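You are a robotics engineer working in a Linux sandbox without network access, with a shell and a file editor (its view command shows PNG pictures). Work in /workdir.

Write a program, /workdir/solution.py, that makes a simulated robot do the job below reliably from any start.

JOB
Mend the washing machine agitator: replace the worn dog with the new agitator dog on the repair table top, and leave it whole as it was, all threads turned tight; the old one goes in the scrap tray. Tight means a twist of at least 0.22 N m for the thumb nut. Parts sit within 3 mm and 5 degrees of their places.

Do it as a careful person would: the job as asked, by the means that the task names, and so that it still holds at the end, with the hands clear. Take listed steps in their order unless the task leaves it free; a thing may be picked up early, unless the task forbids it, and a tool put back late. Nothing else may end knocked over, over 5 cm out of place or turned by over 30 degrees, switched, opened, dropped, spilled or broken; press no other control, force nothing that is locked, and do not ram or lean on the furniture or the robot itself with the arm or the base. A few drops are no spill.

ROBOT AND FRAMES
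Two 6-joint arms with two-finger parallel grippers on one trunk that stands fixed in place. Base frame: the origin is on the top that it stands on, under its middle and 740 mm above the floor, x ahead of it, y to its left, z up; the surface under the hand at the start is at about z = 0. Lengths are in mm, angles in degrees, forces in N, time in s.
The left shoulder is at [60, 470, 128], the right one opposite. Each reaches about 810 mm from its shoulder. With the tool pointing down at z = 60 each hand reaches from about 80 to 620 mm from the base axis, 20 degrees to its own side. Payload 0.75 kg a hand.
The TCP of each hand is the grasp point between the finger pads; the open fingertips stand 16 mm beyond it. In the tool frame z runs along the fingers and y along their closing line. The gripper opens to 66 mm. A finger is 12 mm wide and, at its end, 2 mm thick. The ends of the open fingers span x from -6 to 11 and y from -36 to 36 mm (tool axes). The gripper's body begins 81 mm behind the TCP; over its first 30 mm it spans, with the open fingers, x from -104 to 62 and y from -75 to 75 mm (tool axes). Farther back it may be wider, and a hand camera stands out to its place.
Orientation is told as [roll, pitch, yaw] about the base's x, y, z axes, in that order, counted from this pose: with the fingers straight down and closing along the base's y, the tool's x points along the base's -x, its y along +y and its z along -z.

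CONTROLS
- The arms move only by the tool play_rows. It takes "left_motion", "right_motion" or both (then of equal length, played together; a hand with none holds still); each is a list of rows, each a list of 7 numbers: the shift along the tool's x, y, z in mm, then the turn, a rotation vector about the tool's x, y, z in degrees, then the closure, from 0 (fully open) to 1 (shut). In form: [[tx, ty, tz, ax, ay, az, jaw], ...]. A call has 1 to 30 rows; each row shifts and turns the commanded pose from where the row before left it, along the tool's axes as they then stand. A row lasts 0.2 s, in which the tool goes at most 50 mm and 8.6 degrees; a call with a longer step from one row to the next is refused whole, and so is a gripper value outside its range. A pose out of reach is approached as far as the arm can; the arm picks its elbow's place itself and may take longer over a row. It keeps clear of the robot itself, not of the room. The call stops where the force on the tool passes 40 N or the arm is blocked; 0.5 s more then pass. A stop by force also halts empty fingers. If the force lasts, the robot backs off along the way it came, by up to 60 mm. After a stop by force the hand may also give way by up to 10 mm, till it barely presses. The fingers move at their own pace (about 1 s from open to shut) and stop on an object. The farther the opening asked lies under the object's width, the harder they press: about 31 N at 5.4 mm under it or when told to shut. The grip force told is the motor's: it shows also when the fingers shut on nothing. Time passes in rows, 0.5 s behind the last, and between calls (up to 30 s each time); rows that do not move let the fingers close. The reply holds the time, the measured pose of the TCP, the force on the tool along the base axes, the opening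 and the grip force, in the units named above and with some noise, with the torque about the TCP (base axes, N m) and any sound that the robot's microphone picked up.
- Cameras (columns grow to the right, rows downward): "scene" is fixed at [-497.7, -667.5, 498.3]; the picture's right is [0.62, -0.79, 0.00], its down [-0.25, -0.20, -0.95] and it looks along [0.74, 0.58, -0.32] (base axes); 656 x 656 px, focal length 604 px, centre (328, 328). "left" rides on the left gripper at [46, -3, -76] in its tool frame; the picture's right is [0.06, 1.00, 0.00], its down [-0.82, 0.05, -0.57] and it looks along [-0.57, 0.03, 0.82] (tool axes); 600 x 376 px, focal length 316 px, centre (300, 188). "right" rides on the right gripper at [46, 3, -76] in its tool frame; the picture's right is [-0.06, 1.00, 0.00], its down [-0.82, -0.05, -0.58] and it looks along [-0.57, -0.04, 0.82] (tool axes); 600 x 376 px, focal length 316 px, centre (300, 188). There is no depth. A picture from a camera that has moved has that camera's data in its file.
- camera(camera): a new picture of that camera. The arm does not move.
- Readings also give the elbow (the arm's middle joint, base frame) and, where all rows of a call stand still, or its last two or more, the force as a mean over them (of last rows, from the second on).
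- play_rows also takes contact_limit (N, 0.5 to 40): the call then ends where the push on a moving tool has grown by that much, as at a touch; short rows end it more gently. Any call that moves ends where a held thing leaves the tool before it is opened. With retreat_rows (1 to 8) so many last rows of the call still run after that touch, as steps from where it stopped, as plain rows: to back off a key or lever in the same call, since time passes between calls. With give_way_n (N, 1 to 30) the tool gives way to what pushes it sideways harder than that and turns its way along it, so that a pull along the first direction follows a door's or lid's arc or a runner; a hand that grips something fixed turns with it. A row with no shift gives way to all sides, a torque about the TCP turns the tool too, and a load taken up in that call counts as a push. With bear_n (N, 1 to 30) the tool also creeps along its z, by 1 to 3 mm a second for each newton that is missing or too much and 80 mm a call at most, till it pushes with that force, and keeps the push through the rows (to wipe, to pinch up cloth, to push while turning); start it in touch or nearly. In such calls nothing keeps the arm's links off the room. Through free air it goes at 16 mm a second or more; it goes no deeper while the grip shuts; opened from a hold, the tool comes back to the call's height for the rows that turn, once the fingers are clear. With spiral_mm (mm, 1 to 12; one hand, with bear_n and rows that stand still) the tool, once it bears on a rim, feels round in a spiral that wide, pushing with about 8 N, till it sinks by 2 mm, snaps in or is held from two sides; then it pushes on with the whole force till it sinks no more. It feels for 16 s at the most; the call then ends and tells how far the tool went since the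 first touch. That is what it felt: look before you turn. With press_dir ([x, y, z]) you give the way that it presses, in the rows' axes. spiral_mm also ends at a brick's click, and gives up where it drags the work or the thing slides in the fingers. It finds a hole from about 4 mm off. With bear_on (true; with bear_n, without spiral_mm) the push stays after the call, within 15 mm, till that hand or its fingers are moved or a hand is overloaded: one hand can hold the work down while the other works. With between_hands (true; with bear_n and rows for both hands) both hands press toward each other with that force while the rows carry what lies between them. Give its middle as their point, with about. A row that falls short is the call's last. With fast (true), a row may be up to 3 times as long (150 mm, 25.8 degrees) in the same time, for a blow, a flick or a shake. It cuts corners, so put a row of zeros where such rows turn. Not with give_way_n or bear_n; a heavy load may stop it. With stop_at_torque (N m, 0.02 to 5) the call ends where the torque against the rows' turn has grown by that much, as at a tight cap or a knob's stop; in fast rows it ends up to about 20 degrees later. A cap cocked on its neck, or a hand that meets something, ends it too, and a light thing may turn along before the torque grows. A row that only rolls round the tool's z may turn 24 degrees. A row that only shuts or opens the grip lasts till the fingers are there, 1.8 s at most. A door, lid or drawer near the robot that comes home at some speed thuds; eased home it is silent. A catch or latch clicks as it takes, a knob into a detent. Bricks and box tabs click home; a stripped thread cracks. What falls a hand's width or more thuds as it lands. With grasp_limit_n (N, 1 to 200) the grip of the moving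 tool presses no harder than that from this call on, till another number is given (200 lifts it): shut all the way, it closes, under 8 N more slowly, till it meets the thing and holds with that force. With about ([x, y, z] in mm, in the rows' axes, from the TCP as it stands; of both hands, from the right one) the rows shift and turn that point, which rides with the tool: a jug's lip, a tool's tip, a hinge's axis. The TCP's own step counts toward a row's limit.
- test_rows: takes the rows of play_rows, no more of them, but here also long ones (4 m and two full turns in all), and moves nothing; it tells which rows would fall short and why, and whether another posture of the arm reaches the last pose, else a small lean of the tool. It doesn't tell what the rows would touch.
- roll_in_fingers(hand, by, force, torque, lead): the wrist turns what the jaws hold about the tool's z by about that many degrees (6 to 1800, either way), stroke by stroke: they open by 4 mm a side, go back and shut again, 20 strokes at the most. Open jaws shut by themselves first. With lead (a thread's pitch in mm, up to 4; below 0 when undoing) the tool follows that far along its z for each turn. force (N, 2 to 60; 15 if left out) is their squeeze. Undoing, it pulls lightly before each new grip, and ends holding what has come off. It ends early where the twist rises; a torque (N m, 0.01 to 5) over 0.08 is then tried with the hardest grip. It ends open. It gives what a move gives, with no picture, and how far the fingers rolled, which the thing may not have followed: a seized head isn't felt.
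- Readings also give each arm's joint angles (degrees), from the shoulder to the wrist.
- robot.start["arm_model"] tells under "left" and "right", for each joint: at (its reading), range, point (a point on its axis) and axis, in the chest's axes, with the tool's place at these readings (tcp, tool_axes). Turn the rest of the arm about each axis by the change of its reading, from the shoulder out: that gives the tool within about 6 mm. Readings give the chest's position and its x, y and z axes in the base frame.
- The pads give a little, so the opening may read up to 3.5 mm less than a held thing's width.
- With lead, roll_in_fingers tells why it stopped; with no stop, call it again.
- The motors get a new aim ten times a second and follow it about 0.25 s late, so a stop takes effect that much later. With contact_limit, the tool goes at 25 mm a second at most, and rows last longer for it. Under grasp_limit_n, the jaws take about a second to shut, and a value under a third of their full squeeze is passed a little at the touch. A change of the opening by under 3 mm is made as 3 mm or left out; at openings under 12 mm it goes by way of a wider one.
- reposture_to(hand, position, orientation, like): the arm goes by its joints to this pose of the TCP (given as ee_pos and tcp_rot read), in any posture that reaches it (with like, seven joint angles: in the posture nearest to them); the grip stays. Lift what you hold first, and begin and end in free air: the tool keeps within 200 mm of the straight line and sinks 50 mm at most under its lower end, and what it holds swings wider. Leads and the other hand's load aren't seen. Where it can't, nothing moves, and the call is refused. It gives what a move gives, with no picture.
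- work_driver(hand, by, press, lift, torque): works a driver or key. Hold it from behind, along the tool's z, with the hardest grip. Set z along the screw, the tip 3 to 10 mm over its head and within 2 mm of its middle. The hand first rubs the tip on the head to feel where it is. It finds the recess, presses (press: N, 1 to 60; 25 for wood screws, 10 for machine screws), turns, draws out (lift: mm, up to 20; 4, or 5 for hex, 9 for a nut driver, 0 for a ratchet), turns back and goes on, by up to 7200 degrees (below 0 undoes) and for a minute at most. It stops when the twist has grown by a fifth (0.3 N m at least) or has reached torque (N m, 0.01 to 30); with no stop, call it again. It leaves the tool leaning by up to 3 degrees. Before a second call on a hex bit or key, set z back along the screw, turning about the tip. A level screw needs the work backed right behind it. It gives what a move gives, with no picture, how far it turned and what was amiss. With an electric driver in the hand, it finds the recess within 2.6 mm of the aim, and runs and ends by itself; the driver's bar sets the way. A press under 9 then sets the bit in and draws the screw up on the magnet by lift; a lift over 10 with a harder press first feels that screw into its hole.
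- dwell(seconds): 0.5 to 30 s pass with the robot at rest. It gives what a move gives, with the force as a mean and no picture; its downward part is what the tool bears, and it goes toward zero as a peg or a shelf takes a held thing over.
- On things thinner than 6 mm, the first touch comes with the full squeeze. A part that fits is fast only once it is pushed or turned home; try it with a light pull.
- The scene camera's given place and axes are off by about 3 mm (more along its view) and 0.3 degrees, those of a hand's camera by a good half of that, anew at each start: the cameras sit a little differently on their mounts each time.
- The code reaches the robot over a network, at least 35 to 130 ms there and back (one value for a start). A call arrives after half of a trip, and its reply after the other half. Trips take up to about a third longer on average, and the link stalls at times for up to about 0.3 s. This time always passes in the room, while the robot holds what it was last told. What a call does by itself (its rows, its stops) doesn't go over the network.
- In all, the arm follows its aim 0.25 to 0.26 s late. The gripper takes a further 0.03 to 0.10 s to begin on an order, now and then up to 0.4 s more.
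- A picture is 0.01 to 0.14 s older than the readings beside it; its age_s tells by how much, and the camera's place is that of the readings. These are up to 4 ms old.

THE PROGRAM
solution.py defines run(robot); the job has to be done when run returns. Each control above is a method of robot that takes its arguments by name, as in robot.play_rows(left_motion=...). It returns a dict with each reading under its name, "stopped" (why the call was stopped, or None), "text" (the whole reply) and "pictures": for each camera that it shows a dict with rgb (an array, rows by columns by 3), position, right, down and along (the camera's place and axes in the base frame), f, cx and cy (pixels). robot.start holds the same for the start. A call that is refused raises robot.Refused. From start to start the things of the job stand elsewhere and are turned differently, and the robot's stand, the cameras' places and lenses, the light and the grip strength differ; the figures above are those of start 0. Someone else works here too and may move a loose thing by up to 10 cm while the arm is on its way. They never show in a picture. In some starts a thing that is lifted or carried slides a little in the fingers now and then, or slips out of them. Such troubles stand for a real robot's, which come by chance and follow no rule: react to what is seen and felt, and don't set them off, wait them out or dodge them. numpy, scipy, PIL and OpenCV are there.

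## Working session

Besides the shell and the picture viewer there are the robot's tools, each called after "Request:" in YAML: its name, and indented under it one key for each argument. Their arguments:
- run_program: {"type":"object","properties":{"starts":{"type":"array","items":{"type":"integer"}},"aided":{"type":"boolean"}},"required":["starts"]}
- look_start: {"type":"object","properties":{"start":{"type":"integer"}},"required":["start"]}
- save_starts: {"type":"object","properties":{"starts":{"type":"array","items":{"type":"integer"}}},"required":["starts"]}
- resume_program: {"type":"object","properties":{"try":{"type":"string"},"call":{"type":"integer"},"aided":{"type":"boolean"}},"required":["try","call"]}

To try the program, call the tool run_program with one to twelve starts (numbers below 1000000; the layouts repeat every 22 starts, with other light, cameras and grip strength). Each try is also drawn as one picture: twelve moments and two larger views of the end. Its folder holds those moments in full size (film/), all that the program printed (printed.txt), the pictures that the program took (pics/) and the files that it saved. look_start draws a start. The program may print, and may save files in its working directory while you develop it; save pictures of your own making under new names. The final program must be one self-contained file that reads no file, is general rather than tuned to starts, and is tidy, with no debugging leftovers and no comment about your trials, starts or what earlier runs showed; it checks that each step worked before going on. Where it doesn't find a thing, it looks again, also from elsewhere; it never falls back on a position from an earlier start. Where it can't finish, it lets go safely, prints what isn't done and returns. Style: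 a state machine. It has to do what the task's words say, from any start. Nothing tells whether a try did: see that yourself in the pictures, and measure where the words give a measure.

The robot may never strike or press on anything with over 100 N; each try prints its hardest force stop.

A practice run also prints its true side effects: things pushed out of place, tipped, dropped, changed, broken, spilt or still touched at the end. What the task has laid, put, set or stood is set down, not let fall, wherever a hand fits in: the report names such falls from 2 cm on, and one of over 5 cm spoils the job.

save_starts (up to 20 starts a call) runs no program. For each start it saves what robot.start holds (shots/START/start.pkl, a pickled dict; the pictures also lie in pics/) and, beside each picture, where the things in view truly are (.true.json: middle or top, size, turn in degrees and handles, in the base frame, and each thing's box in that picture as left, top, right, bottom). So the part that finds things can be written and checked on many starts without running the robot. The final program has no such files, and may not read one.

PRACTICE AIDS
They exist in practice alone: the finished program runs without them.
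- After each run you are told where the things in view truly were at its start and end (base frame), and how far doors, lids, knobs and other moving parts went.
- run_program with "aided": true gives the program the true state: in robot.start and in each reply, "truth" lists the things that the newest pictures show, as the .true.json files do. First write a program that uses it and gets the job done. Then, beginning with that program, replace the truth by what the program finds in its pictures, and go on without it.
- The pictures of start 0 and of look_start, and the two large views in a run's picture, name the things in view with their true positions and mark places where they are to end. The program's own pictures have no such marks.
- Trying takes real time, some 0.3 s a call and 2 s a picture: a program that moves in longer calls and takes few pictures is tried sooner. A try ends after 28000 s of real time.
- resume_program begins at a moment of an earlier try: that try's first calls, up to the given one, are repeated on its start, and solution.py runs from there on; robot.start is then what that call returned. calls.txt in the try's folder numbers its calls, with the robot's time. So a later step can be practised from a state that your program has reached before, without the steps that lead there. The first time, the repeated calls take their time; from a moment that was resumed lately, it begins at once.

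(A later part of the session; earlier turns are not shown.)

```bash
cd /workdir; cat src/j_job.py
```

```text
# ---------------------------------------------------------------- the job

class State(enum.Enum):
    CALIBRATE = 'find the agitator'
    SURVEY = 'find the other things on the table'
    CUP_OFF = 'take off the cup'
    SLIDE_OUT = 'slide the agitator to where a hand can work on it'
    NUT_OFF = 'unscrew the nut'
    RETAINER_OFF = 'take off the retainer'
    SLEEVE_OFF = 'take off the sleeve'
    DOG_OUT = 'put the worn dog in the scrap tray'
    DOG_IN = 'set in the new dog'
    SLEEVE_ON = 'put on the sleeve'
    RETAINER_ON = 'put on the retainer'
    NUT_ON = 'screw the nut tight'
    CUP_ON = 'press on the cup'
    SLIDE_BACK = 'slide the agitator back'
    DONE = 'take the hands clear'


class Job(Fitter):
    """The state machine. After a mishap the things are found again, and the same state is entered afresh."""

    def __init__(self, robot):
        super().__init__(robot)
        self.state, self.views, self.doubtful = State.CALIBRATE, [], []
        self.worker = self.home = self.workplace = self.berths = None
        room = self.room
        self.machine = {  # state: what it does, and the next state
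            State.CALIBRATE: (self.calibrate, State.SURVEY),
            State.SURVEY: (self.survey, State.CUP_OFF),
            State.CUP_OFF: (lambda: self.take_off(room.cup), State.SLIDE_OUT),
            State.SLIDE_OUT: (self.slide_out, State.NUT_OFF),
            State.NUT_OFF: (self.unscrew, State.RETAINER_OFF),
            State.RETAINER_OFF: (lambda: self.take_off(room.retainer), State.SLEEVE_OFF),
            State.SLEEVE_OFF: (lambda: self.take_off(room.sleeve), State.DOG_OUT),
            State.DOG_OUT: (self.scrap_dog, State.DOG_IN),
            State.DOG_IN: (lambda: self.put_on(room.new_dog), State.SLEEVE_ON),
            State.SLEEVE_ON: (lambda: self.put_on(room.sleeve), State.RETAINER_ON),
            State.RETAINER_ON: (lambda: self.put_on(room.retainer), State.NUT_ON),
            State.NUT_ON: (self.screw_on, State.CUP_ON),
            State.CUP_ON: (self.press_on, State.SLIDE_BACK),
            State.SLIDE_BACK: (lambda: self.slide(room.cup, self.home), State.DONE)}

    def run(self):
        mishaps = collections.Counter()
        while self.state is not State.DONE and mishaps[self.state] < 6:
            action, following = self.machine[self.state]
            try:
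                if self.doubtful:
                    self.recover()
                action()
                self.state = following
            except (Failure, self.arms[0].robot.Refused) as trouble:
                print(f'While trying to {self.state.value}: {trouble}.')
                mishaps[self.state] += 1
                thing = trouble.thing if isinstance(trouble, Lost) else self.agitator
                if self.worker and thing not in self.doubtful:
                    self.doubtful.append(thing)
        self.withdraw()
        undone = [state.value for state in list(State)[list(State).index(self.state):-1]]
        print('Not done: ' + '; '.join(undone) + '.' if undone else 'The agitator is mended.')

    def withdraw(self):
        for step, arm in itertools.product((self.free, self.rest), self.arms):
            with contextlib.suppress(Failure, arm.robot.Refused):
                step(arm)

    def recover(self):
        """Frees the hands, and finds again each thing whose place is in doubt."""
        for arm in self.arms:
            self.free(arm)
        while self.doubtful:
            thing = self.doubtful[-1]
            near = isinstance(thing, Part) and apart(self.room.place_of(thing), self.agitator.pose) < 45
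            if not (near and self.mounted(thing)):
                self.locate(thing)
            self.doubtful.pop()

    def calibrate(self):
        views = [view for arm in self.arms for view in self.sweep(arm)]
        self.guess(self.agitator, CUP.at(self.room.cup.seat), views)
        self.calibration.stands.append(self.agitator.pose)
        self.learn(views)
        for view in views:
            view.place()
        self.room.note_table(views)
        self.guess(self.room.leaflet, LEAFLET, views)
        for arm in self.arms[::-1]:
            views += self.circle_agitator(arm, 4, 320)
        for view in views:
            view.place()
        self.views, self.home = views, self.agitator.pose

    def survey(self):
        room = self.room
        for thing in (room.leaflet, room.tray, room.new_dog):
            self.views += self.locate(thing, self.views)
        room.note_clutter(self.views)
        self.worker, self.workplace, self.berths = room.workplace(self.arms)
        self.views.clear()

    def take_off(self, part):
        if part in self.agitator.parts:
            berth = self.berths[part.name]
            self.put_aside(self.take(part, lambda: self.room.plan(self.arms, part, berth[None])), berth)

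    def slide_out(self):
        """The hand that is to work there is calibrated once more, in the postures of that work."""
        arm, nut, home = self.worker, self.room.nut, self.calibration.stands[0]
        self.slide(nut, self.workplace)
        self.calibration.stands.append(upright(*self.agitator.pose[:2, 3]))
        arm.grip(WIDEST)
        self.circle_agitator(arm, 2, 260)
        for roll in (-140, -50, 50, 140):
            self.travel(arm, shift(z=90) @ self.agitator.pose @ nut.seat @ inv(self.nut_hold(arm, roll).hold))
            self.learn([arm.look()])
        self.home = shift(*offset(self.calibration.stands[0], home)[:2]) @ self.home

    def unscrew(self):
        """Near the thread's end, a light pull after each stroke tells whether the nut has come off."""
        arm, nut = self.worker, self.room.nut
        if nut not in self.agitator.parts:
            return
        self.approach(nut, lambda: self.nut_hold(arm, 150))
        for stroke in range(14):
            self.turn_nut(arm, -150 - arm.joints[5], 0 if stroke else 4)
            if (nut.seat[2, 3] > NUT_LOOSE - 0.3 or stroke > 7) and self.lift(arm):
                self.put_aside(arm, self.berths[nut.name])
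                return
            self.regrip_nut(arm, 150)
        raise Failure('the nut does not come off')

    def face_pocket(self):
        """Turns the model of the carrier till its first pocket is the one that holds no new dog. The round parts are
        to come back as they stood."""
        arm, room, agitator = self.worker, self.room, self.agitator
        self.travel(arm, agitator.pose @ shift(z=NUT_DOWN + 60) @ inv(self.nut_hold(arm, 0).hold) @ shift(15))
        arm.grip(WIDEST)
        view = self.inspect(arm, agitator)
        yellow = [view.colour(NEW_DOG, pose[None], pose)[0] for pose in agitator.pose @ POCKETS]
        agitator.pose = agitator.pose @ turn(2, 90 * np.argmin(yellow))
        if min(yellow) > 0 or not self.sight(view, agitator, agitator.pose, 6, turned=False):
            raise Lost(agitator, 'does not show which dog is to be changed')
        for part in (room.sleeve, room.retainer, room.cup):
            part.seat = upright(0, 0, part.seat[2, 3], -yaw_of(agitator.pose))

    def scrap_dog(self):
        room, dog = self.room, self.room.worn_dog
        if dog in self.agitator.parts:
            self.face_pocket()
        while room.support(dog) is not room.tray:
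            arm = self.fetch(dog, room.scrap, room.tray)
            self.travel(arm, shift(z=55) @ room.hover(room.plan([arm], dog, *room.scrap(), room.tray).goal, arm.hold))
            self.inspect(arm, room.tray)
            self.set_down(arm, room.plan([arm], dog, *room.scrap(), room.tray).goal)

    def bring(self, part):
        """Measures the agitator while the hand is empty, then fetches the part."""
        arm = self.worker
        tool = self.agitator.pose @ part.seat @ inv(self.room.seating(arm, part).hold)
        self.travel(arm, shift(z=245 - tool[2, 3]) @ tool)
        self.inspect(arm, self.agitator)
        return self.fetch(part, lambda: ((self.agitator.pose @ part.seat)[None], 0), self.agitator)

    def check_seat(self, arm, part, within):
        height = self.gauge(self.inspect(arm, self.agitator), part)
        if height is None or height > within:
            raise Lost(part, 'is not on its seat')

    def put_on(self, part):
        if part not in self.agitator.parts:
            if isinstance(part, Dog):
                self.face_pocket()
            arm = self.bring(part)
            self.insert(arm, part, 2.7)
            self.release(arm)
            self.check_seat(arm, part, 3)

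    def screw_on(self):
        """When the nut is down the twist rises; the hand then bears on it, so that the base stays, and turns on."""
        arm, nut = self.worker, self.room.nut
        if nut in self.agitator.parts:
            self.approach(nut, lambda: self.nut_hold(arm, 0))
        else:
            nut.seat = shift(z=NUT_LOOSE)
            nut.seat = shift(z=NUT_LOOSE + self.insert(self.bring(nut), nut, 9))
        for _ in range(16):
            stopped = self.turn_nut(arm, 112 - arm.joints[5], 1.2, step=12, stop_at_torque=0.15)
            if stopped and nut.seat[2, 3] < NUT_DOWN + 2 and self.tighten_nut(arm):
                nut.seat = shift(z=NUT_DOWN)
                self.release(arm)
                self.check_seat(arm, nut, 3)
                return
            self.regrip_nut(arm, -160)
        raise Failure('the nut does not get tight')

    def press_on(self):
        cup = self.room.cup
        for arm in self.arms:
            arm.heard.clear()
        if cup in self.agitator.parts:
            arm = self.approach(cup, lambda: self.room.seating(self.worker, cup))
        else:
            arm = self.bring(cup)
            self.insert(arm, cup, 9)
        self.press_cup(arm)
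        self.release(arm)
        self.check_seat(arm, cup, 3 if 'snap' in arm.heard else 0.8)


def run(robot):
    Job(robot).run()
```

```bash
cd /workdir; cat src/g_room.py
```

```text
# ---------------------------------------------------------------- the things on the table

CLEAR_OF_STUD = 222.  # the height of a part's bottom when it is lifted off the agitator
HOVER = 35.  # how far above its aim a hand pauses to look
LEANS = (0, -15, 15, -30, 30, -42, 42, -52, 52)
TABLE = lattice(np.arange(-60, 760, 20), span(700, 20), [0])


class Thing:
    """Its shape is what a camera sees, its bulk what an arm keeps away from. It has a pose while it is known to
    stand on the table. It is sought at each of the yaws, or as it was turned, then fitted by each of its sides,
    give or take twirl."""

    sides = (0,)

    def __init__(self, name, shape, bulk, radius, yaws=None, twirl=0.):
        self.name, self.shape, self.bulk, self.radius, self.yaws, self.twirl = name, shape, bulk, radius, yaws, twirl
        self.pose = None


class Part(Thing):
    """The fingers open to opening, take it at the height grip and then read width. On the agitator its bottom lies
    at the height seat, give or take the play, and it meets nothing above the height gate."""

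    play, likeness = shifts(0, 1, 9, 0.25), 0.4

    def __init__(self, name, shape, radius, height, grip, width, opening, seat, gate):
        super().__init__(name, shape, Shape(rings=[(0, radius, 0, height)]), radius)
        self.grip, self.width, self.opening, self.seat, self.gate = grip, width, opening, shift(z=seat), gate
        self.hull = np.vstack([[0, 0, 0], circle(radius, 0, 30)[::2, :3], circle(radius, 0.7 * height, 30)[::2, :3]])
        self.grasps = np.arange(0, 360, 30)
        self.seated_holds = self.holds(self.grasps)

    def holds(self, yaws, leans=(0,)):
        """Its poses in the frame of a tool that grips it at these yaws and leans."""
        yaw, lean = lattice(yaws, leans).T
        height = self.grip - 9 + 4 * np.sin(np.radians(abs(lean)))
        return inv(shift(z=height) @ turn(2, yaw) @ turn(1, lean) @ DOWN @ shift(z=-9))


class Dog(Part):
    """In its pocket it is held upright with the camera outside, or leaning out with the camera inside."""

    play = shifts(1.5, 0.5)

    def __init__(self, name, shape, sides, likeness):
        super().__init__(name, shape, radius=12, height=22, grip=25, width=17.3, opening=32, seat=112, gate=121)
        self.sides, self.likeness, self.grasps = sides, likeness, np.arange(0, 360, 90)
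        self.seat, self.twirl = POCKETS[0], 45
        self.seated_holds = np.vstack([self.holds([180]), self.holds([0], [30])])


class Agitator:
    """The base, turned as its carrier is, with the parts that are on it."""

    name, radius, yaws, sides = 'agitator', 110, None, (0,)

    def __init__(self, *parts):
        self.parts, self.pose = list(parts), None

    def has(self, name):
        return any(part.name == name for part in self.parts)

    def without(self, *left_out):
        """What shows of it, but for the dog that is changed; the sleeve hides the carrier, and the cup the nut."""
        hidden = ['new dog', 'worn dog'] + ['nut'] * self.has('cup')
        shown = [part.shape.at(part.seat) for part in self.parts if part not in left_out and part.name not in hidden]
        return sum(shown, BASE + (STUD if self.has('sleeve') else CARRIER))

    @property
    def shape(self):
        return self.without()

    @property
    def bulk(self):
        return Shape(rings=[(0, 110, 0, 22), (0, 88, 0, 42), (0, 62, 0, 156), (0, 44, 0, 210 + 24 * self.has('cup'))])

    @property
    def twirl(self):
        return 0 if self.has('sleeve') else 45


Move = collections.namedtuple('Move', 'effort arm hold goal')


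class Room:
    """What is known of the things on the table, and where that lets the arms go."""

    def __init__(self):
        self.cup = Part('cup', CUP, radius=42, height=73, grip=71, width=28, opening=54, seat=161, gate=185)
        self.nut = Part('nut', NUT, radius=17, height=18, grip=20, width=32.5, opening=48, seat=176, gate=213)
        self.retainer = Part('retainer', RETAINER, radius=45, height=20, grip=24, width=38.4, opening=54, seat=156,
                             gate=213)
        self.sleeve = Part('sleeve', SLEEVE, radius=62, height=96, grip=99, width=46.2, opening=66, seat=60, gate=140)
        self.worn_dog = Dog('worn dog', WORN_DOG, sides=(0, 90), likeness=0.4)
        self.new_dog = Dog('new dog', NEW_DOG, sides=(0, 90, 180, 270), likeness=0.65)
        self.agitator = Agitator(self.worn_dog, self.sleeve, self.retainer, self.nut, self.cup)
        self.tray = Thing('scrap tray', TRAY, block((-65, 65), (-50, 50), 0, 22), 65, range(0, 180, 30), 23)
        self.leaflet = Thing('leaflet', LEAFLET, LEAFLET, 210, range(-120, -59, 10), 8)
        self.clutter = TABLE[:1]  # the points of the table that were not seen to be bare
        self.table, self.wall = TABLE, 560.  # the points of the table, and how far ahead the wall behind it stands

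    @staticmethod
    def bare(views):
        return np.max([view.sample(view.tone(WOOD), view.pixels(TABLE)[None])[0] for view in views], 0) > 0.1

    def note_table(self, views):
        """The table ends where hardly any wood is seen."""
        inside, bare = np.ones(len(TABLE), bool), self.bare(views)
        for along in TABLE.T[:2]:
            lines, counts = np.unique(along[bare], return_counts=True)
            lines = lines[counts > counts.max() / 4]
            inside &= (along >= lines.min()) & (along <= lines.max())
        self.table, self.wall = TABLE[inside], TABLE[inside, 0].max() - 10

    def note_clutter(self, views):
        self.clutter = TABLE[~self.bare(views) & (apart(shift(*TABLE.T), self.agitator.pose) > 150)]

    def standing(self, *ignored):
        things = (self.agitator, self.tray, self.leaflet, self.cup, self.nut, self.retainer, self.sleeve,
                  self.worn_dog, self.new_dog)
        return [thing for thing in things if thing.pose is not None and thing not in ignored]

    def place_of(self, part):
        return self.agitator.pose @ part.seat if part in self.agitator.parts else part.pose

    def blockers(self, view, *ignored):
        """The shapes that may hide something from the view, with their poses."""
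        load = [(view.arm.load.shape, view.tool @ view.arm.hold)] if view.arm.load else []
        return FIXTURES + load + [(thing.shape, thing.pose) for thing in self.standing(*ignored)]

    def distance(self, points, *ignored):
        bulks = FIXTURES + [(thing.bulk, thing.pose) for thing in self.standing(*ignored)]
        return np.min([self.wall - points[..., 0], *(bulk.distance(carry(inv(at), points)) for bulk, at in bulks)], 0)

    def clearance(self, arm, joints, gap, *ignored, load=None, low=0.):
        """How near each posture comes to anything. For the fingers' ends the table counts as lower by low."""
        middles, radii = arm.balls(joints, gap, load)
        table = middles[..., 2] + np.where(radii < 15, low, 5)
        return (np.minimum(self.distance(middles, *ignored), table) - radii).min(-1)

    def effort(self, arm, tools, gap, *ignored):
        """How awkward each pose of the tool is; infinite where the arm cannot take it."""
        joints = arm.solve(tools)
        leeway = arm.leeway(joints)
        room = np.zeros(leeway.shape)
        room[leeway > 0] = self.clearance(arm, joints[leeway > 0], gap, *ignored, low=40)
        effort = (3 * ramp(leeway, 14, 0) ** 2 + 10 * ramp(room, 45, 5) ** 2 + abs(joints[..., 5]) / 600
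                  + (180 - tilt_of(tools)) / 20 + 3 * ramp(tilt_of(tools), 150, 125) ** 2)
        return np.where(room > 5, effort, np.inf)

    @staticmethod
    def hover(pose, hold):
        """Where the tool waits above a pose of a part: on the agitator, clear of the stud."""
        height = pose[..., 2, 3]
        return shift(z=np.maximum(HOVER, (CLEAR_OF_STUD - height) * (height > 45))) @ pose @ inv(hold)

    def handling(self, arm, part, poses, holds, *ignored):
        """For each pose of the part and each hold, the effort of taking it up or setting it down there."""
        poses = poses[:, None]
        return np.maximum(*(self.effort(arm, tools, part.opening, part, *ignored)
                            for tools in (poses @ inv(holds), self.hover(poses, holds))))

    def spots(self, part, step=25):
        """Bare places on the table for the part, and how cramped each is."""
        places = lattice(np.arange(40, 520, step), span(610, step), [0])
        room = np.minimum(self.distance(places, part), cKDTree(self.clutter).query(places)[0]) - part.radius
        poses = shift(*places[room > 16].T)[:, None] @ turn(2, np.arange(0, 360, 60))
        return poses.reshape(-1, 4, 4), np.repeat(4 * ramp(room[room > 16], 70, 16) ** 2, 6)

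    def plan(self, arms, part, goals, costs=0., within=None):
        """The next move that brings the part to one of the goals within the tray or the agitator, or on the table;
        where no hand can do it in one, a move to a spot on the way. A hand that holds the part goes on with it."""
        on_stud, moves, ways = part in self.agitator.parts and part is not self.cup, [], []
        for arm in arms:
            if arm.load is part:
                holds, take = arm.hold[None], np.zeros(1)
            elif any(other.load is part for other in arms):
                continue
            else:
                holds = part.seated_holds if on_stud else part.holds(part.grasps, LEANS)
                take = self.handling(arm, part, self.place_of(part)[None], holds, self.support(part))[0]
            holds, take = holds[take < np.inf], take[take < np.inf]
            if len(holds):
                ways.append((arm, holds, take))
                effort = take + self.finish(arm, part, goals, holds, within) + np.reshape(costs, (-1, 1))
                moves.append(cheapest(effort, arm, holds, goals))
        if within and all(move.effort > 9 for move in moves):
            spots, onward = self.spots(part, 45)
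            every = part.holds(part.grasps, span(30, 30))
            onward = onward + apart(spots, goals[0]) / 200
            onward = onward + np.min([(self.handling(arm, part, spots, every)
                                       + self.finish(arm, part, goals, every, within).min(0)).min(1)
                                      for arm in arms], 0)
            spots, onward = spots[onward < np.inf], onward[onward < np.inf]
            for arm, holds, take in ways:
                effort = take + self.handling(arm, part, spots, holds) + onward[:, None] + 5
                moves.append(cheapest(effort, arm, holds, spots))
        return best_of(moves, f'no hand can bring the {part.name} to its place')

    def support(self, part):
        """What the part stands in."""
        if part in self.agitator.parts:
            return self.agitator
        return self.tray if apart(part.pose, self.tray.pose) < 50 else None

    def finish(self, arm, part, goals, holds, within):
        """The effort of each goal with each hold; on the agitator only holds like the part's seated ones will do."""
        effort = self.handling(arm, part, goals, holds, within)
        if within is self.agitator:
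            axes = np.einsum('hij,sij->hs', holds[:, :3, :3], part.seated_holds[:, :3, :3])
            effort[:, axes.max(1) < 1 + 2 * np.cos(np.radians(14))] = np.inf
        return effort

    def seating(self, arm, part):
        """The easiest way for the arm to hold the part on its seat."""
        goals = (self.agitator.pose @ part.seat)[None]
        effort = self.handling(arm, part, goals, part.seated_holds, self.agitator)
        return best_of([cheapest(effort, arm, part.seated_holds, goals)], f'no hand can reach the {part.name}')

    def hauling(self, arms, part, goal):
        """The best way to slide the agitator by the part straight to the goal."""
        start, moves = self.agitator.pose, []
        poses = nudge(start, np.linspace(0, 1, 7)[:, None] * offset(goal, start) * [1, 1, 0, 0, 0, 0])
        room = self.distance(poses[:, :3, 3], self.agitator) - self.agitator.radius
        holds = part.holds(np.arange(0, 360, 15), span(40, 10))
        for arm in arms:
            effort = self.handling(arm, part, poses @ part.seat, holds, self.agitator).max(0, keepdims=True)
            cramped = 6 * ramp(room[1:].min(), 60, 10) ** 2 if room.min() > min(12, room[0] - 1) else np.inf
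            moves.append(cheapest(effort + cramped, arm, holds, poses[-1:]))
        return best_of(moves, 'no hand can slide the agitator')

    def workplace(self, arms):
        """The arm that is to work on the agitator, where that should stand for it, and where its parts will wait."""
        home, options = self.agitator.pose, []
        for arm in arms:
            poses = nudge(home, shifts(280, 10))
            poses = poses[self.distance(poses[:, :3, 3], self.agitator) > self.agitator.radius + 16]
            effort = self.handling(arm, self.sleeve, poses @ self.sleeve.seat, self.sleeve.holds(span(120, 120)),
                                   self.agitator).min(1) + apart(poses, home) / 70 + (apart(poses, home) > 0)
            poses, effort = poses[effort < np.inf], effort[effort < np.inf]
            # All round the stud the hand must have room, and but for the wrist's roll reach the pockets.
            pockets = turn(2, np.arange(0, 360, 30)) @ POCKETS[0] @ inv(self.worn_dog.seated_holds[0])
            joints = arm.solve(poses[:, None] @ pockets)
            leeway = arm.leeway(joints * [1, 1, 1, 1, 1, 0]).min(1)
            room = self.clearance(arm, joints, self.nut.opening, self.agitator).min(1)
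            effort += 4 * ramp(leeway, 8, 0) ** 2 + 6 * ramp(room, 45, 10) ** 2
            options += [(effort[i], arm, poses[i]) for i in np.flatnonzero((leeway > 1) & (room > 10))]
        tried, plans = [], []
        for effort, arm, pose in sorted(options, key=lambda option: option[0]):
            if len(plans) < 4 and len(tried) < 20 and all(apart(pose, other) > 35 for other in tried):
                tried.append(pose)
                with contextlib.suppress(Blocked):
                    effort += sum(self.hauling(arms, part, pose).effort for part in (self.nut, self.cup)) / 2
                    carrying, berths = self.rehearse(arms, arm, pose)
                    plans.append((effort + carrying / 3, arm, pose, berths))
        if not plans:
            raise Failure('there is no place where a hand can work on the agitator')
        return min(plans, key=lambda plan: plan[0])[1:]

    def rehearse(self, arms, worker, pose):
        """The effort of all the carrying if the agitator stood at the pose, and the parts' berths. The biggest part
        chooses first; the middle of the table stays free for passing things from hand to hand. The cup comes off
        before the agitator is slid, so it must wait out of the way."""
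        room, effort, berths = copy.deepcopy(self), 0., {}
        track = np.linspace(self.agitator.pose, pose, 8)
        for part in (room.sleeve, room.retainer, room.nut, room.cup):
            room.agitator.pose = track[0 if part is room.cup else -1]
            spots, costs = room.spots(part)
            costs += (3 * ramp(abs(spots[:, 1, 3]), 240, 80) + 4 * ramp(apart(spots, room.new_dog.pose), 170, 70)
                      + apart(spots, pose) / 300)
            if part is room.cup:
                costs += np.minimum(room.handling(worker, part, spots, part.seated_holds[::3]).min(1), 10)
                costs[apart(spots[:, None], track).min(1) < room.agitator.radius + part.radius + 25] = np.inf
            move = room.plan(arms if part is room.cup else [worker], part, spots[costs < np.inf], costs[costs < np.inf])
            room.agitator.parts.remove(part)
            part.pose, berths[part.name], effort = move.goal, move.goal, effort + move.effort
        room.agitator.pose = pose
        effort += room.plan(arms, room.worn_dog, *room.scrap(), room.tray).effort
        return effort + room.plan(arms, room.new_dog, pose @ POCKETS, 0, room.agitator).effort, berths

    def seek(self, thing, shape, views):
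        """All places for the thing, and how well the colours there agree with the shape's in the views."""
        step = np.clip(thing.radius / 4, 8, 20)
        places = lattice(np.arange(-60, self.wall, step), span(700, step), [0])
        places = places[self.distance(places, thing) > 0]
        yaws = thing.yaws or [0 if thing.pose is None else yaw_of(thing.pose)]
        middles, scores = places + [0, 0, shape.skin[:, 2].mean()], np.zeros((len(places), len(yaws)))
        poses = shift(*places.T)[:, None] @ turn(2, yaws)
        for view in views:
            eye = view.pose[:3, 3]
            behind = eye + (middles - eye) * eye[2] / (eye[2] - middles[:, 2:])
            seen = view.open_to(behind, shift(), self.blockers(view, thing))
            seen &= norm(view.pixels(middles) - view.centre, axis=1) < 450
            scores[seen] += view.colour(shape, poses[seen].reshape(-1, 4, 4)).clip(0).reshape(-1, len(yaws))
        return poses.reshape(-1, 4, 4), scores.ravel()

    def scrap(self):
        places = lattice([-20, 0, 20], [0], [4], np.arange(0, 360, 30))
        return self.tray.pose @ upright(*places.T), abs(places[:, 0]) / 20

    def vantage(self, arm, thing, point, distances, tried, lowest=110., aim=17.):
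        """The effort and pose of the tool for a good look at the point, unlike those from the postures tried."""
        yaw, lean, distance = lattice(np.arange(0, 360, 20), span(45, 15), distances).T
        sight = arm.eye[:3, 3] + distance[:, None] * turn(1, -aim)[:3, 2]
        tools = shift(*point) @ turn(2, yaw) @ turn(1, lean) @ DOWN @ shift(*-sight.T)
        joints, eyes = arm.solve(tools), (tools @ arm.eye)[:, None, :3, 3]
        effort = self.effort(arm, tools, WIDEST) + distance / 100 + 5 * ramp(abs(joints[:, 3]), 35, 60)
        effort += 10 * (self.distance(point + (eyes - point) * np.linspace(0.1, 1, 16)[:, None], thing).min(1) < 5)
        for other in tried:
            effort += 8 * ramp(norm((joints - other) * [1, 1, 1, 1.5, 1.5, 0.5], axis=1), 80, 0)
        effort = np.where((tools[:, 2, 3] > lowest) & (effort < np.inf), effort, np.inf)
        return effort.min(), tools[effort.argmin()]

    def route(self, arm, goal):
        """The legs of a way to the goal: straight there if that is clear, else up or in, across, and down."""
        def detours(pose):
            out = pose[:2, 3] - arm.shoulder[:2, 3]
            straight = shift(*pose[:3, 3]) @ turn(2, yaw_of(pose)) @ DOWN
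            for height, radius in lattice([0, 160, 270, 340, 400], [900, 420, 320, 220]):
                step = [*out * (min(radius / norm(out), 1) - 1), max(height - pose[2, 3], 0)]
                if any(step):
                    yield shift(*step) @ (pose if radius > 500 else straight)

        def safety(legs):
            path = np.vstack([arm.joints, *legs])
            if arm.leeway(path).min() < min(0, *arm.leeway(path[[0, -1]]) - 0.5):
                return -np.inf
            path = np.linspace(path[:-1], path[1:], 2).reshape(-1, 6)
            path = np.vstack([path, (path[:len(path) // 2] + path[len(path) // 2:]) / 2])
            places = arm.tool(path)[:, :3, 3]
            ends = np.minimum(*(norm(places - pose[:3, 3], axis=1) for pose in (start, goal)))
            room = self.clearance(arm, path, arm.gap, load=arm.load)
            return min((room + np.maximum(28 - 0.15 * ends, 0)).min(), 30)

        start = arm.pose
        if safety([arm.arc(start, goal)]) >= 30:
            return [arm.arc(start, goal)]
        ups = [(start, [])] + [(via, [arm.line(start, via)]) for via in detours(start)]
        downs = [(goal, [])] + [(via, [arm.line(via, goal)]) for via in detours(goal)]
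        ups, downs = ([(via, legs) for via, legs in ends if not legs or arm.leeway(legs[0]).min() > -1]
                      for ends in (ups, downs))
        ways = sorted((up + [arm.arc(top, far)] + down for top, up in ups for far, down in downs),
                      key=lambda legs: sum(map(len, legs)) + 2 * len(legs))
        best = (12, None)
        for legs in ways:
            best = max(best, (safety(legs), legs), key=lambda way: way[0])
            if best[0] >= 30:
                break
        if not best[1]:
            raise Blocked(f'there is no clear way for the {arm.side} arm')
        return best[1]


def cheapest(efforts, arm, holds, goals):
    """The move of least effort, from a table of goals by holds."""
    if not efforts.size:
        return Move(np.inf, arm, None, None)
    goal, hold = np.unravel_index(efforts.argmin(), efforts.shape)
    return Move(efforts[goal, hold], arm, holds[hold], goals[goal])


def best_of(moves, trouble):
    if all(move.effort == np.inf for move in moves):
        raise Blocked(trouble)
    return min(moves, key=lambda move: move.effort)
```

```bash
cd /workdir; cat src/h_scout.py src/i_fitter.py
```

```text
# ---------------------------------------------------------------- moving about and looking

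class Scout:
    """Finds the things and keeps track of them. Only one arm at a time is away from its rest."""

    def __init__(self, robot):
        self.arms = [Arm(robot, side) for side in ('left', 'right')]
        self.room = Room()
        self.agitator = self.room.agitator
        self.calibration = Calibration(self.arms)

    def fly(self, arm, goal):
        for leg in self.room.route(arm, goal):
            arm.follow(leg)

    def rest(self, arm):
        goal = upright(260, 470 * arm.sign, 360) @ DOWN
        if norm(offset(arm.pose, goal)[:3]) > 50:
            self.fly(arm, goal)

    def travel(self, arm, goal):
        for other in self.arms:
            if other is not arm:
                self.rest(other)
        self.fly(arm, goal)

    def sweep(self, arm):
        """Looks all round from high up, and learns the table's colour."""
        views = []
        for yaw in arm.sign * np.arange(105, -196, -60):
            self.travel(arm, upright(245, 250 * arm.sign, 350, yaw) @ shift(-80) @ DOWN)
            views.append(arm.look())
        near = TABLE[(abs(TABLE[:, 0] - 220) < 230) & (abs(TABLE[:, 1]) < 550)]
        hues = np.vstack([view.sample(view.hues(), view.pixels(near)[None])[0][view.shows(near, ())] for view in views])
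        hues = hues[hues[:, 2] > np.median(hues[:, 2]) - 0.7]
        arm.wood = np.median(hues[hues[:, 0] > np.percentile(hues[:, 0], 40)], 0).astype(np.float32)
        return views

    def guess(self, thing, shape, views):
        poses, scores = self.room.seek(thing, shape, views)
        thing.pose = poses[scores.argmax()]

    def learn(self, views):
        """Calibrates on the views that show most of the agitator first; those that fail get a second turn."""
        shape, stand = self.agitator.shape, self.calibration.stands[-1]
        views = sorted(views, key=lambda view: -len(view.edges(shape, stand)[0]))
        for _ in range(min(len(views), 2)):
            views = [view for view in views if not self.calibration.add(view, shape)]
        self.agitator.pose = self.calibration.stands[-1]
        return len(views)

    def circle_agitator(self, arm, count, lowest):
        """Calibrates the arm on count views of the agitator from postures as unlike as may be."""
        views = []
        while count:
            if len(views) == 10:
                raise Failure(f'the {arm.side} camera cannot make out the agitator')
            middle, tried = self.agitator.pose[:3, 3] + [0, 0, 130], [view.joints for view in views]
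            self.travel(arm, self.room.vantage(arm, self.agitator, middle, (250, 320, 410, 530, 680), tried, lowest)[1])
            views.append(arm.look())
            count -= not self.learn(views[-1:])
        return views

    def look_at(self, thing, point, distance, views):
        """A view of the point, by the hand that is best placed, unlike the earlier views."""
        lowest = 320 if thing in (self.agitator, self.room.leaflet) else 140
        options = []
        for arm in self.arms:
            tried = [view.joints for view in views if view.arm is arm]
            options.append((*self.room.vantage(arm, thing, point, distance * np.array([1, 1.3, 1.7, 2.2]), tried,
                                               lowest), arm))
        effort, pose, arm = min(options, key=lambda option: option[0])
        if effort == np.inf:
            return None
        self.travel(arm, pose)
        return arm.look()

    def sight(self, view, thing, guess, reach, turned=True):
        """Takes the thing's pose from the view; tells whether the view showed it within reach of the guess."""
        blockers = self.room.blockers(view, thing)
        sides, twirl = (thing.sides, thing.twirl) if turned else ([0], min(thing.twirl, 4))
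        fits = [view.find(thing.shape, guess @ turn(2, side), reach, twirl, blockers) for side in sides]
        fit = max(fits, key=lambda fit: fit.edges + fit.colour / 4 + 0.08 * (fit is fits[0]))
        if fit.good:
            thing.pose = upright(*fit.pose[:3, 3], yaw_of(fit.pose))
        return fit.good

    def inspect(self, arm, thing, turned=True):
        """Measures the thing afresh from where the arm stands; unless it may be turned, its yaw is nearly known."""
        view = arm.look()
        if not self.sight(view, thing, thing.pose, 14, turned):
            raise Lost(thing, 'is not where it was')
        return view

    def locate(self, thing, earlier=()):
        """Finds the thing by its colours, and makes sure by a close look. As long as it does not show, the hands
        look at what they have not seen of the table, nearest first to where it was."""
        origin = upright(250, 0) if thing.pose is None else thing.pose
        middle, views, refuted = thing.shape.skin[:, :3].mean(0), [], []
        unseen = self.room.table[np.argsort(apart(shift(*self.room.table.T), origin))]
        unseen = unseen[self.room.distance(unseen, thing) > 15]

        def likeliest():
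            poses, scores = self.room.seek(thing, thing.shape, [*earlier, *views])
            scores *= sum(apart(poses, pose) < 30 for pose in refuted) < 2
            return poses[scores.argmax()] if scores.max() > 0.2 else None

        guess = likeliest() if earlier else origin
        while len(views) < 14 and len(unseen):
            if guess is None:
                view = self.look_at(thing, unseen[0], 350, views)
                unseen = unseen[norm(unseen - unseen[0], axis=1) > 60]
            else:
                view = self.look_at(thing, carry(guess, middle[None])[0], 150 + 1.5 * thing.radius, views)
                refuted.append(guess)
            if view:
                views.append(view)
                unseen = unseen[~view.shows(unseen, self.room.blockers(view, thing))]
                if guess is not None and self.sight(view, thing, guess, 12 + thing.radius / 2):
                    return views
            guess = likeliest()
        raise Failure(f'the {thing.name} cannot be found')

    def gauge(self, view, part):
        """How far the part lies above its place on the agitator, or None if it is not there."""
        place, blockers = self.agitator.pose @ part.seat, [(self.agitator.without(part), self.agitator.pose)]
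        pose = view.search(part.shape, place, part.play, 0.5, blockers, span(part.twirl / 15, 3))
        fit = view.refine(part.shape, pose, pose, (1, 1, 0.3, 1, 1, 0.1 + part.twirl / 15), blockers)
        return pose[2, 3] - place[2, 3] if fit.good and fit.edges > part.likeness else None

    def behold(self, arm):
        """Measures how the load lies in the fingers, where it may have slid down; tells whether that was seen."""
        view, part = arm.look(), arm.load
        before, steps = view.tool @ arm.hold, lattice(span(3, 1), span(1, 1), [0], [0], [0], [0])
        poses = (shift(z=np.arange(-18, 5))[:, None] @ view.tool @ twist(steps) @ arm.hold).reshape(-1, 4, 4)
        pose = poses[np.argmax(view.scores(part.shape, poses, before, 1) - norm(offset(poses, before), axis=1) / 300)]
        expected = shift(z=min(pose[2, 3] - before[2, 3] + 2, 0)) @ before
        fit = view.refine(part.shape, pose, expected, (3, 1, 2, 0.5, 1.5, 0.1 + part.twirl / 45), axes=view.tool)
        if fit.good:
            arm.hold = inv(view.tool) @ fit.pose
        return fit.good

    def mounted(self, part):
        """Looks from several sides whether the part is on the agitator, and notes what was seen."""
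        agitator, place, views = self.agitator, self.agitator.pose @ part.seat, []
        others = [other for other in agitator.parts if other is not part]
        agitator.parts, part.pose = others + [part], None
        for _ in range(3):
            view = self.look_at(agitator, place[:3, 3], 220, views)
            if view and self.sight(view, agitator, agitator.pose, 20) and self.gauge(view, part) is not None:
                return True
            views += [view] if view else []
        agitator.parts, part.pose = others, upright(*place[:2, 3], yaw=yaw_of(place))
        return False
# ---------------------------------------------------------------- handling the parts

PITCH = 1.25  # of the stud's thread
NUT_DOWN, NUT_LOOSE = 176., 183.  # the height of the nut when it is tight, and when it lies on the thread's end
FIRM_TWIST = 0.46  # N m, as read: the 0.22 asked for, the wrist's friction and a margin
PROBES = 1.3 * np.array([(0, 0), (1, 0), (-1, 0), (0, 1), (0, -1), (1, 1), (-1, -1), (1, -1), (-1, 1), (2, 0), (-2, 0)])


class Fitter(Scout):
    """Takes parts up, carries them, and sets them down or in."""

    def holder(self, part):
        return self.agitator if part in self.agitator.parts else part

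    def approach(self, part, plan):
        """Takes hold of the part as the plan says. The plan is made anew till a look from above bears it out."""
        for _ in range(4):
            move, place = plan(), self.room.place_of(part)
            move.arm.grip(part.opening)
            self.travel(move.arm, self.room.hover(place, move.hold))
            self.inspect(move.arm, self.holder(part))
            if abs(offset(self.room.place_of(part), place)).max() < 8:
                break
        arm, grasp = move.arm, self.room.place_of(part) @ inv(move.hold)
        arm.go(shift(z=28) @ grasp)
        arm.settle(shift(z=28) @ grasp, 1.5, 3)
        if arm.lower(grasp, 7) > 5:
            raise Lost(self.holder(part), 'stops the open fingers')
        self.inspect(arm, self.holder(part), turned=False)
        self.clasp(arm, part, move.hold)
        return arm

    def clasp(self, arm, part, hold):
        place = self.room.place_of(part)
        if abs(offset(place @ inv(hold), arm.pose)).max() > 12:
            raise Lost(self.holder(part), 'has moved')
        arm.settle(place @ inv(hold), 0.7)
        arm.grip(0)
        if abs(arm.gap - part.width) > 5:
            raise Lost(part, 'was missed by the fingers')
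        arm.load, arm.hold = part, shift(*(inv(arm.pose) @ place - hold)[:3, 3] * [1, 0, 1]) @ hold

    def lift(self, arm):
        """Draws the gripped part up, slowly at first; tells whether it came loose."""
        part = arm.load
        goal = self.room.hover(arm.pose @ arm.hold, arm.hold)
        if not arm.pull(LIGHT_PULL if part is self.room.nut else 25):
            return False
        if part in self.agitator.parts:
            self.agitator.parts.remove(part)
        part.pose = None
        arm.go(shift(z=8) @ arm.pose, 3, touching=True)
        arm.go(goal, 12)
        self.behold(arm)
        return True

    def take(self, part, plan):
        arm = self.approach(part, plan)
        if not self.lift(arm):
            raise Lost(part, 'is stuck')
        return arm

    def release(self, arm):
        """Opens the fingers without a jerk and takes them straight up."""
        part, goal = arm.load, self.room.hover(arm.pose @ arm.hold, arm.hold)
        arm.relax()
        arm.grip(part.opening)
        arm.go(goal, 12)

    def set_down(self, arm, place):
        """A place that turns out to be blocked is not chosen again."""
        part = arm.load
        try:
            self.travel(arm, self.room.hover(place, arm.hold))
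            self.behold(arm)
            goal = place @ inv(arm.hold)
            arm.go(shift(z=18) @ goal)
            if arm.lower(shift(z=-15) @ goal, 3) > 27:
                raise Blocked(f'the {part.name} meets something above the table')
        except Blocked:
            self.room.clutter = np.vstack([self.room.clutter, place[:3, 3]])
            raise
        part.pose = upright(*(arm.pose @ arm.hold)[:3, 3], yaw_of(arm.pose @ arm.hold))
        self.release(arm)
        self.inspect(arm, part)

    def put_aside(self, arm, berth):
        """Sets the load down on a free spot near the berth."""
        spots, cramped = self.room.spots(arm.load)
        self.set_down(arm, self.room.plan([arm], arm.load, spots, cramped / 4 + apart(spots, berth) / 20).goal)

    def fetch(self, part, goals, within):
        """Gets the part into a hand that can bring it to one of the goals, passing it by the table if need be."""
        def plan():
            return self.room.plan(self.arms, part, *goals(), within)

        for _ in range(4):
            if not any(arm.load for arm in self.arms):
                self.take(part, plan)
            move = plan()
            if apart(move.goal, within.pose) < 40:
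                return move.arm
            self.set_down(move.arm, move.goal)
        raise Failure(f'the {part.name} cannot be brought to the {within.name}')

    def insert(self, arm, part, high):
        """Lowers the part onto the agitator till it rests at most high above its seat; where it meets a rim, it is
        tried again a little to the side. Only a dog is small enough to leave the agitator in view."""
        def aim(x=0., y=0.):
            if not self.behold(arm):
                raise Lost(part, 'lies askew in the fingers')
            return self.agitator.pose @ part.seat @ inv(arm.hold) @ shift(x, y)

        gate = shift(z=part.gate - part.seat[2, 3])
        self.travel(arm, self.room.hover(self.agitator.pose @ part.seat, arm.hold))
        arm.go(gate @ aim(), 12)
        for probe in PROBES:
            if isinstance(part, Dog):
                self.inspect(arm, self.agitator)
            goal = aim(*probe)
            arm.settle(gate @ goal, 0.5, 6)
            height = arm.lower(shift(z=-8) @ goal, 2.5 if part.radius < 40 else 3.5) - 8
            if height < -4:
                raise Lost(self.agitator, f'is not under the {part.name}')
            if height < high:
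                self.agitator.parts.append(part)
                return height
            arm.rise((gate @ goal - arm.pose)[2, 3], 6)
        raise Lost(self.agitator, f'does not take the {part.name}')

    def press_cup(self, arm):
        """Pushes the gripped cup down, ever harder, till it snaps home."""
        start = arm.pose
        for depth in range(3, 31, 3):
            arm.follow(arm.solve(shift(z=-depth) @ start)[None], touching=True)
            if 'snap' in arm.heard or arm.lift > 27:
                return

    def slide(self, part, goal):
        """Slides the whole agitator along the table by the part. The hand trails, so it aims beyond the goal."""
        for _ in range(5):
            if apart(self.agitator.pose, goal) < 5:
                return
            for arm in self.arms:
                arm.heard.clear()
            arm = self.approach(part, lambda: self.room.hauling(self.arms, part, goal))
            end = shift(*offset(goal, self.agitator.pose)[:2]) @ arm.pose
            start, aim = arm.pose, shift(z=-1.5) @ end
            try:
                for _ in range(4):
                    arm.go(aim, 8, touching=True)
                    if apart(arm.pose, end) < 1:
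                        break
                    aim = shift(*offset(end, arm.pose)[:2] * 0.8) @ aim
            finally:
                self.agitator.pose = shift(*offset(arm.pose, start)[:2]) @ self.agitator.pose
            if 'pop' in arm.heard:
                arm.relax()
                self.press_cup(arm)
            self.release(arm)
            self.inspect(arm, self.agitator)
        raise Failure('the agitator does not slide into place')

    def nut_hold(self, arm, roll):
        """The move by which the arm holds the nut on the stud with its wrist at that roll."""
        nut = self.room.nut
        holds = nut.holds(np.arange(0, 360, 5))
        rolls = arm.solve(self.agitator.pose @ nut.seat @ inv(holds))[:, 5]
        return cheapest(abs(rolls - roll)[None], arm, holds, [None])

    def regrip_nut(self, arm, roll):
        """Lets the nut go, rolls the wrist, and takes the nut again where it is seen; tells its height."""
        nut = self.room.nut
        arm.relax()
        arm.grip(nut.opening)
        arm.spin(roll - arm.joints[5])
        height = self.gauge(self.inspect(arm, self.agitator), nut)
        if height is None:
            raise Lost(nut, 'is not seen on the stud')
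        nut.seat = shift(z=height) @ nut.seat
        self.clasp(arm, nut, nut.holds([yaw_of(arm.pose) - yaw_of(self.agitator.pose)])[0])
        return nut.seat[2, 3]

    def turn_nut(self, arm, angle, press, **options):
        """Turns the gripped nut, bearing on it by press; tells whether a stop ended that."""
        nut, roll = self.room.nut, arm.joints[5]
        arm.go(shift(z=-press) @ arm.pose, touching=True)
        stopped = arm.spin(angle, angle * PITCH / 360, **options)
        nut.seat = shift(z=max(nut.seat[2, 3] - (arm.joints[5] - roll) * PITCH / 360, NUT_DOWN))
        return stopped

    def tighten_nut(self, arm):
        """Turns the nut on by small steps, bearing on it so that the base stays; tells whether the twist got firm."""
        self.turn_nut(arm, 20, 4, step=2.5)
        for _ in range(5):
            if arm.torque < FIRM_TWIST:
                arm.spin(7, step=2.5)
        return arm.torque > FIRM_TWIST - 0.07

    def free(self, arm):
        """Leaves the hand open and clear of everything; a loose part in it is set down."""
        part = arm.load
        if part and arm.gap < part.width - 6:
            arm.load = None
            if part not in self.agitator.parts:
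                part.pose = upright(*arm.pose[:2, 3], yaw=yaw_of(arm.pose @ arm.hold))
        elif part in self.agitator.parts:
            self.release(arm)
        if not arm.load and arm.gap < 60:
            arm.grip(arm.gap + 12)
        floor = CLEAR_OF_STUD if apart(arm.pose, self.agitator.pose) < 110 else HOVER
        drop = floor + (arm.load.grip if arm.load else 40) - arm.pose[2, 3]
        if drop > 0:
            arm.rise(drop, 10)
        if arm.load:
            self.put_aside(arm, arm.pose)
```

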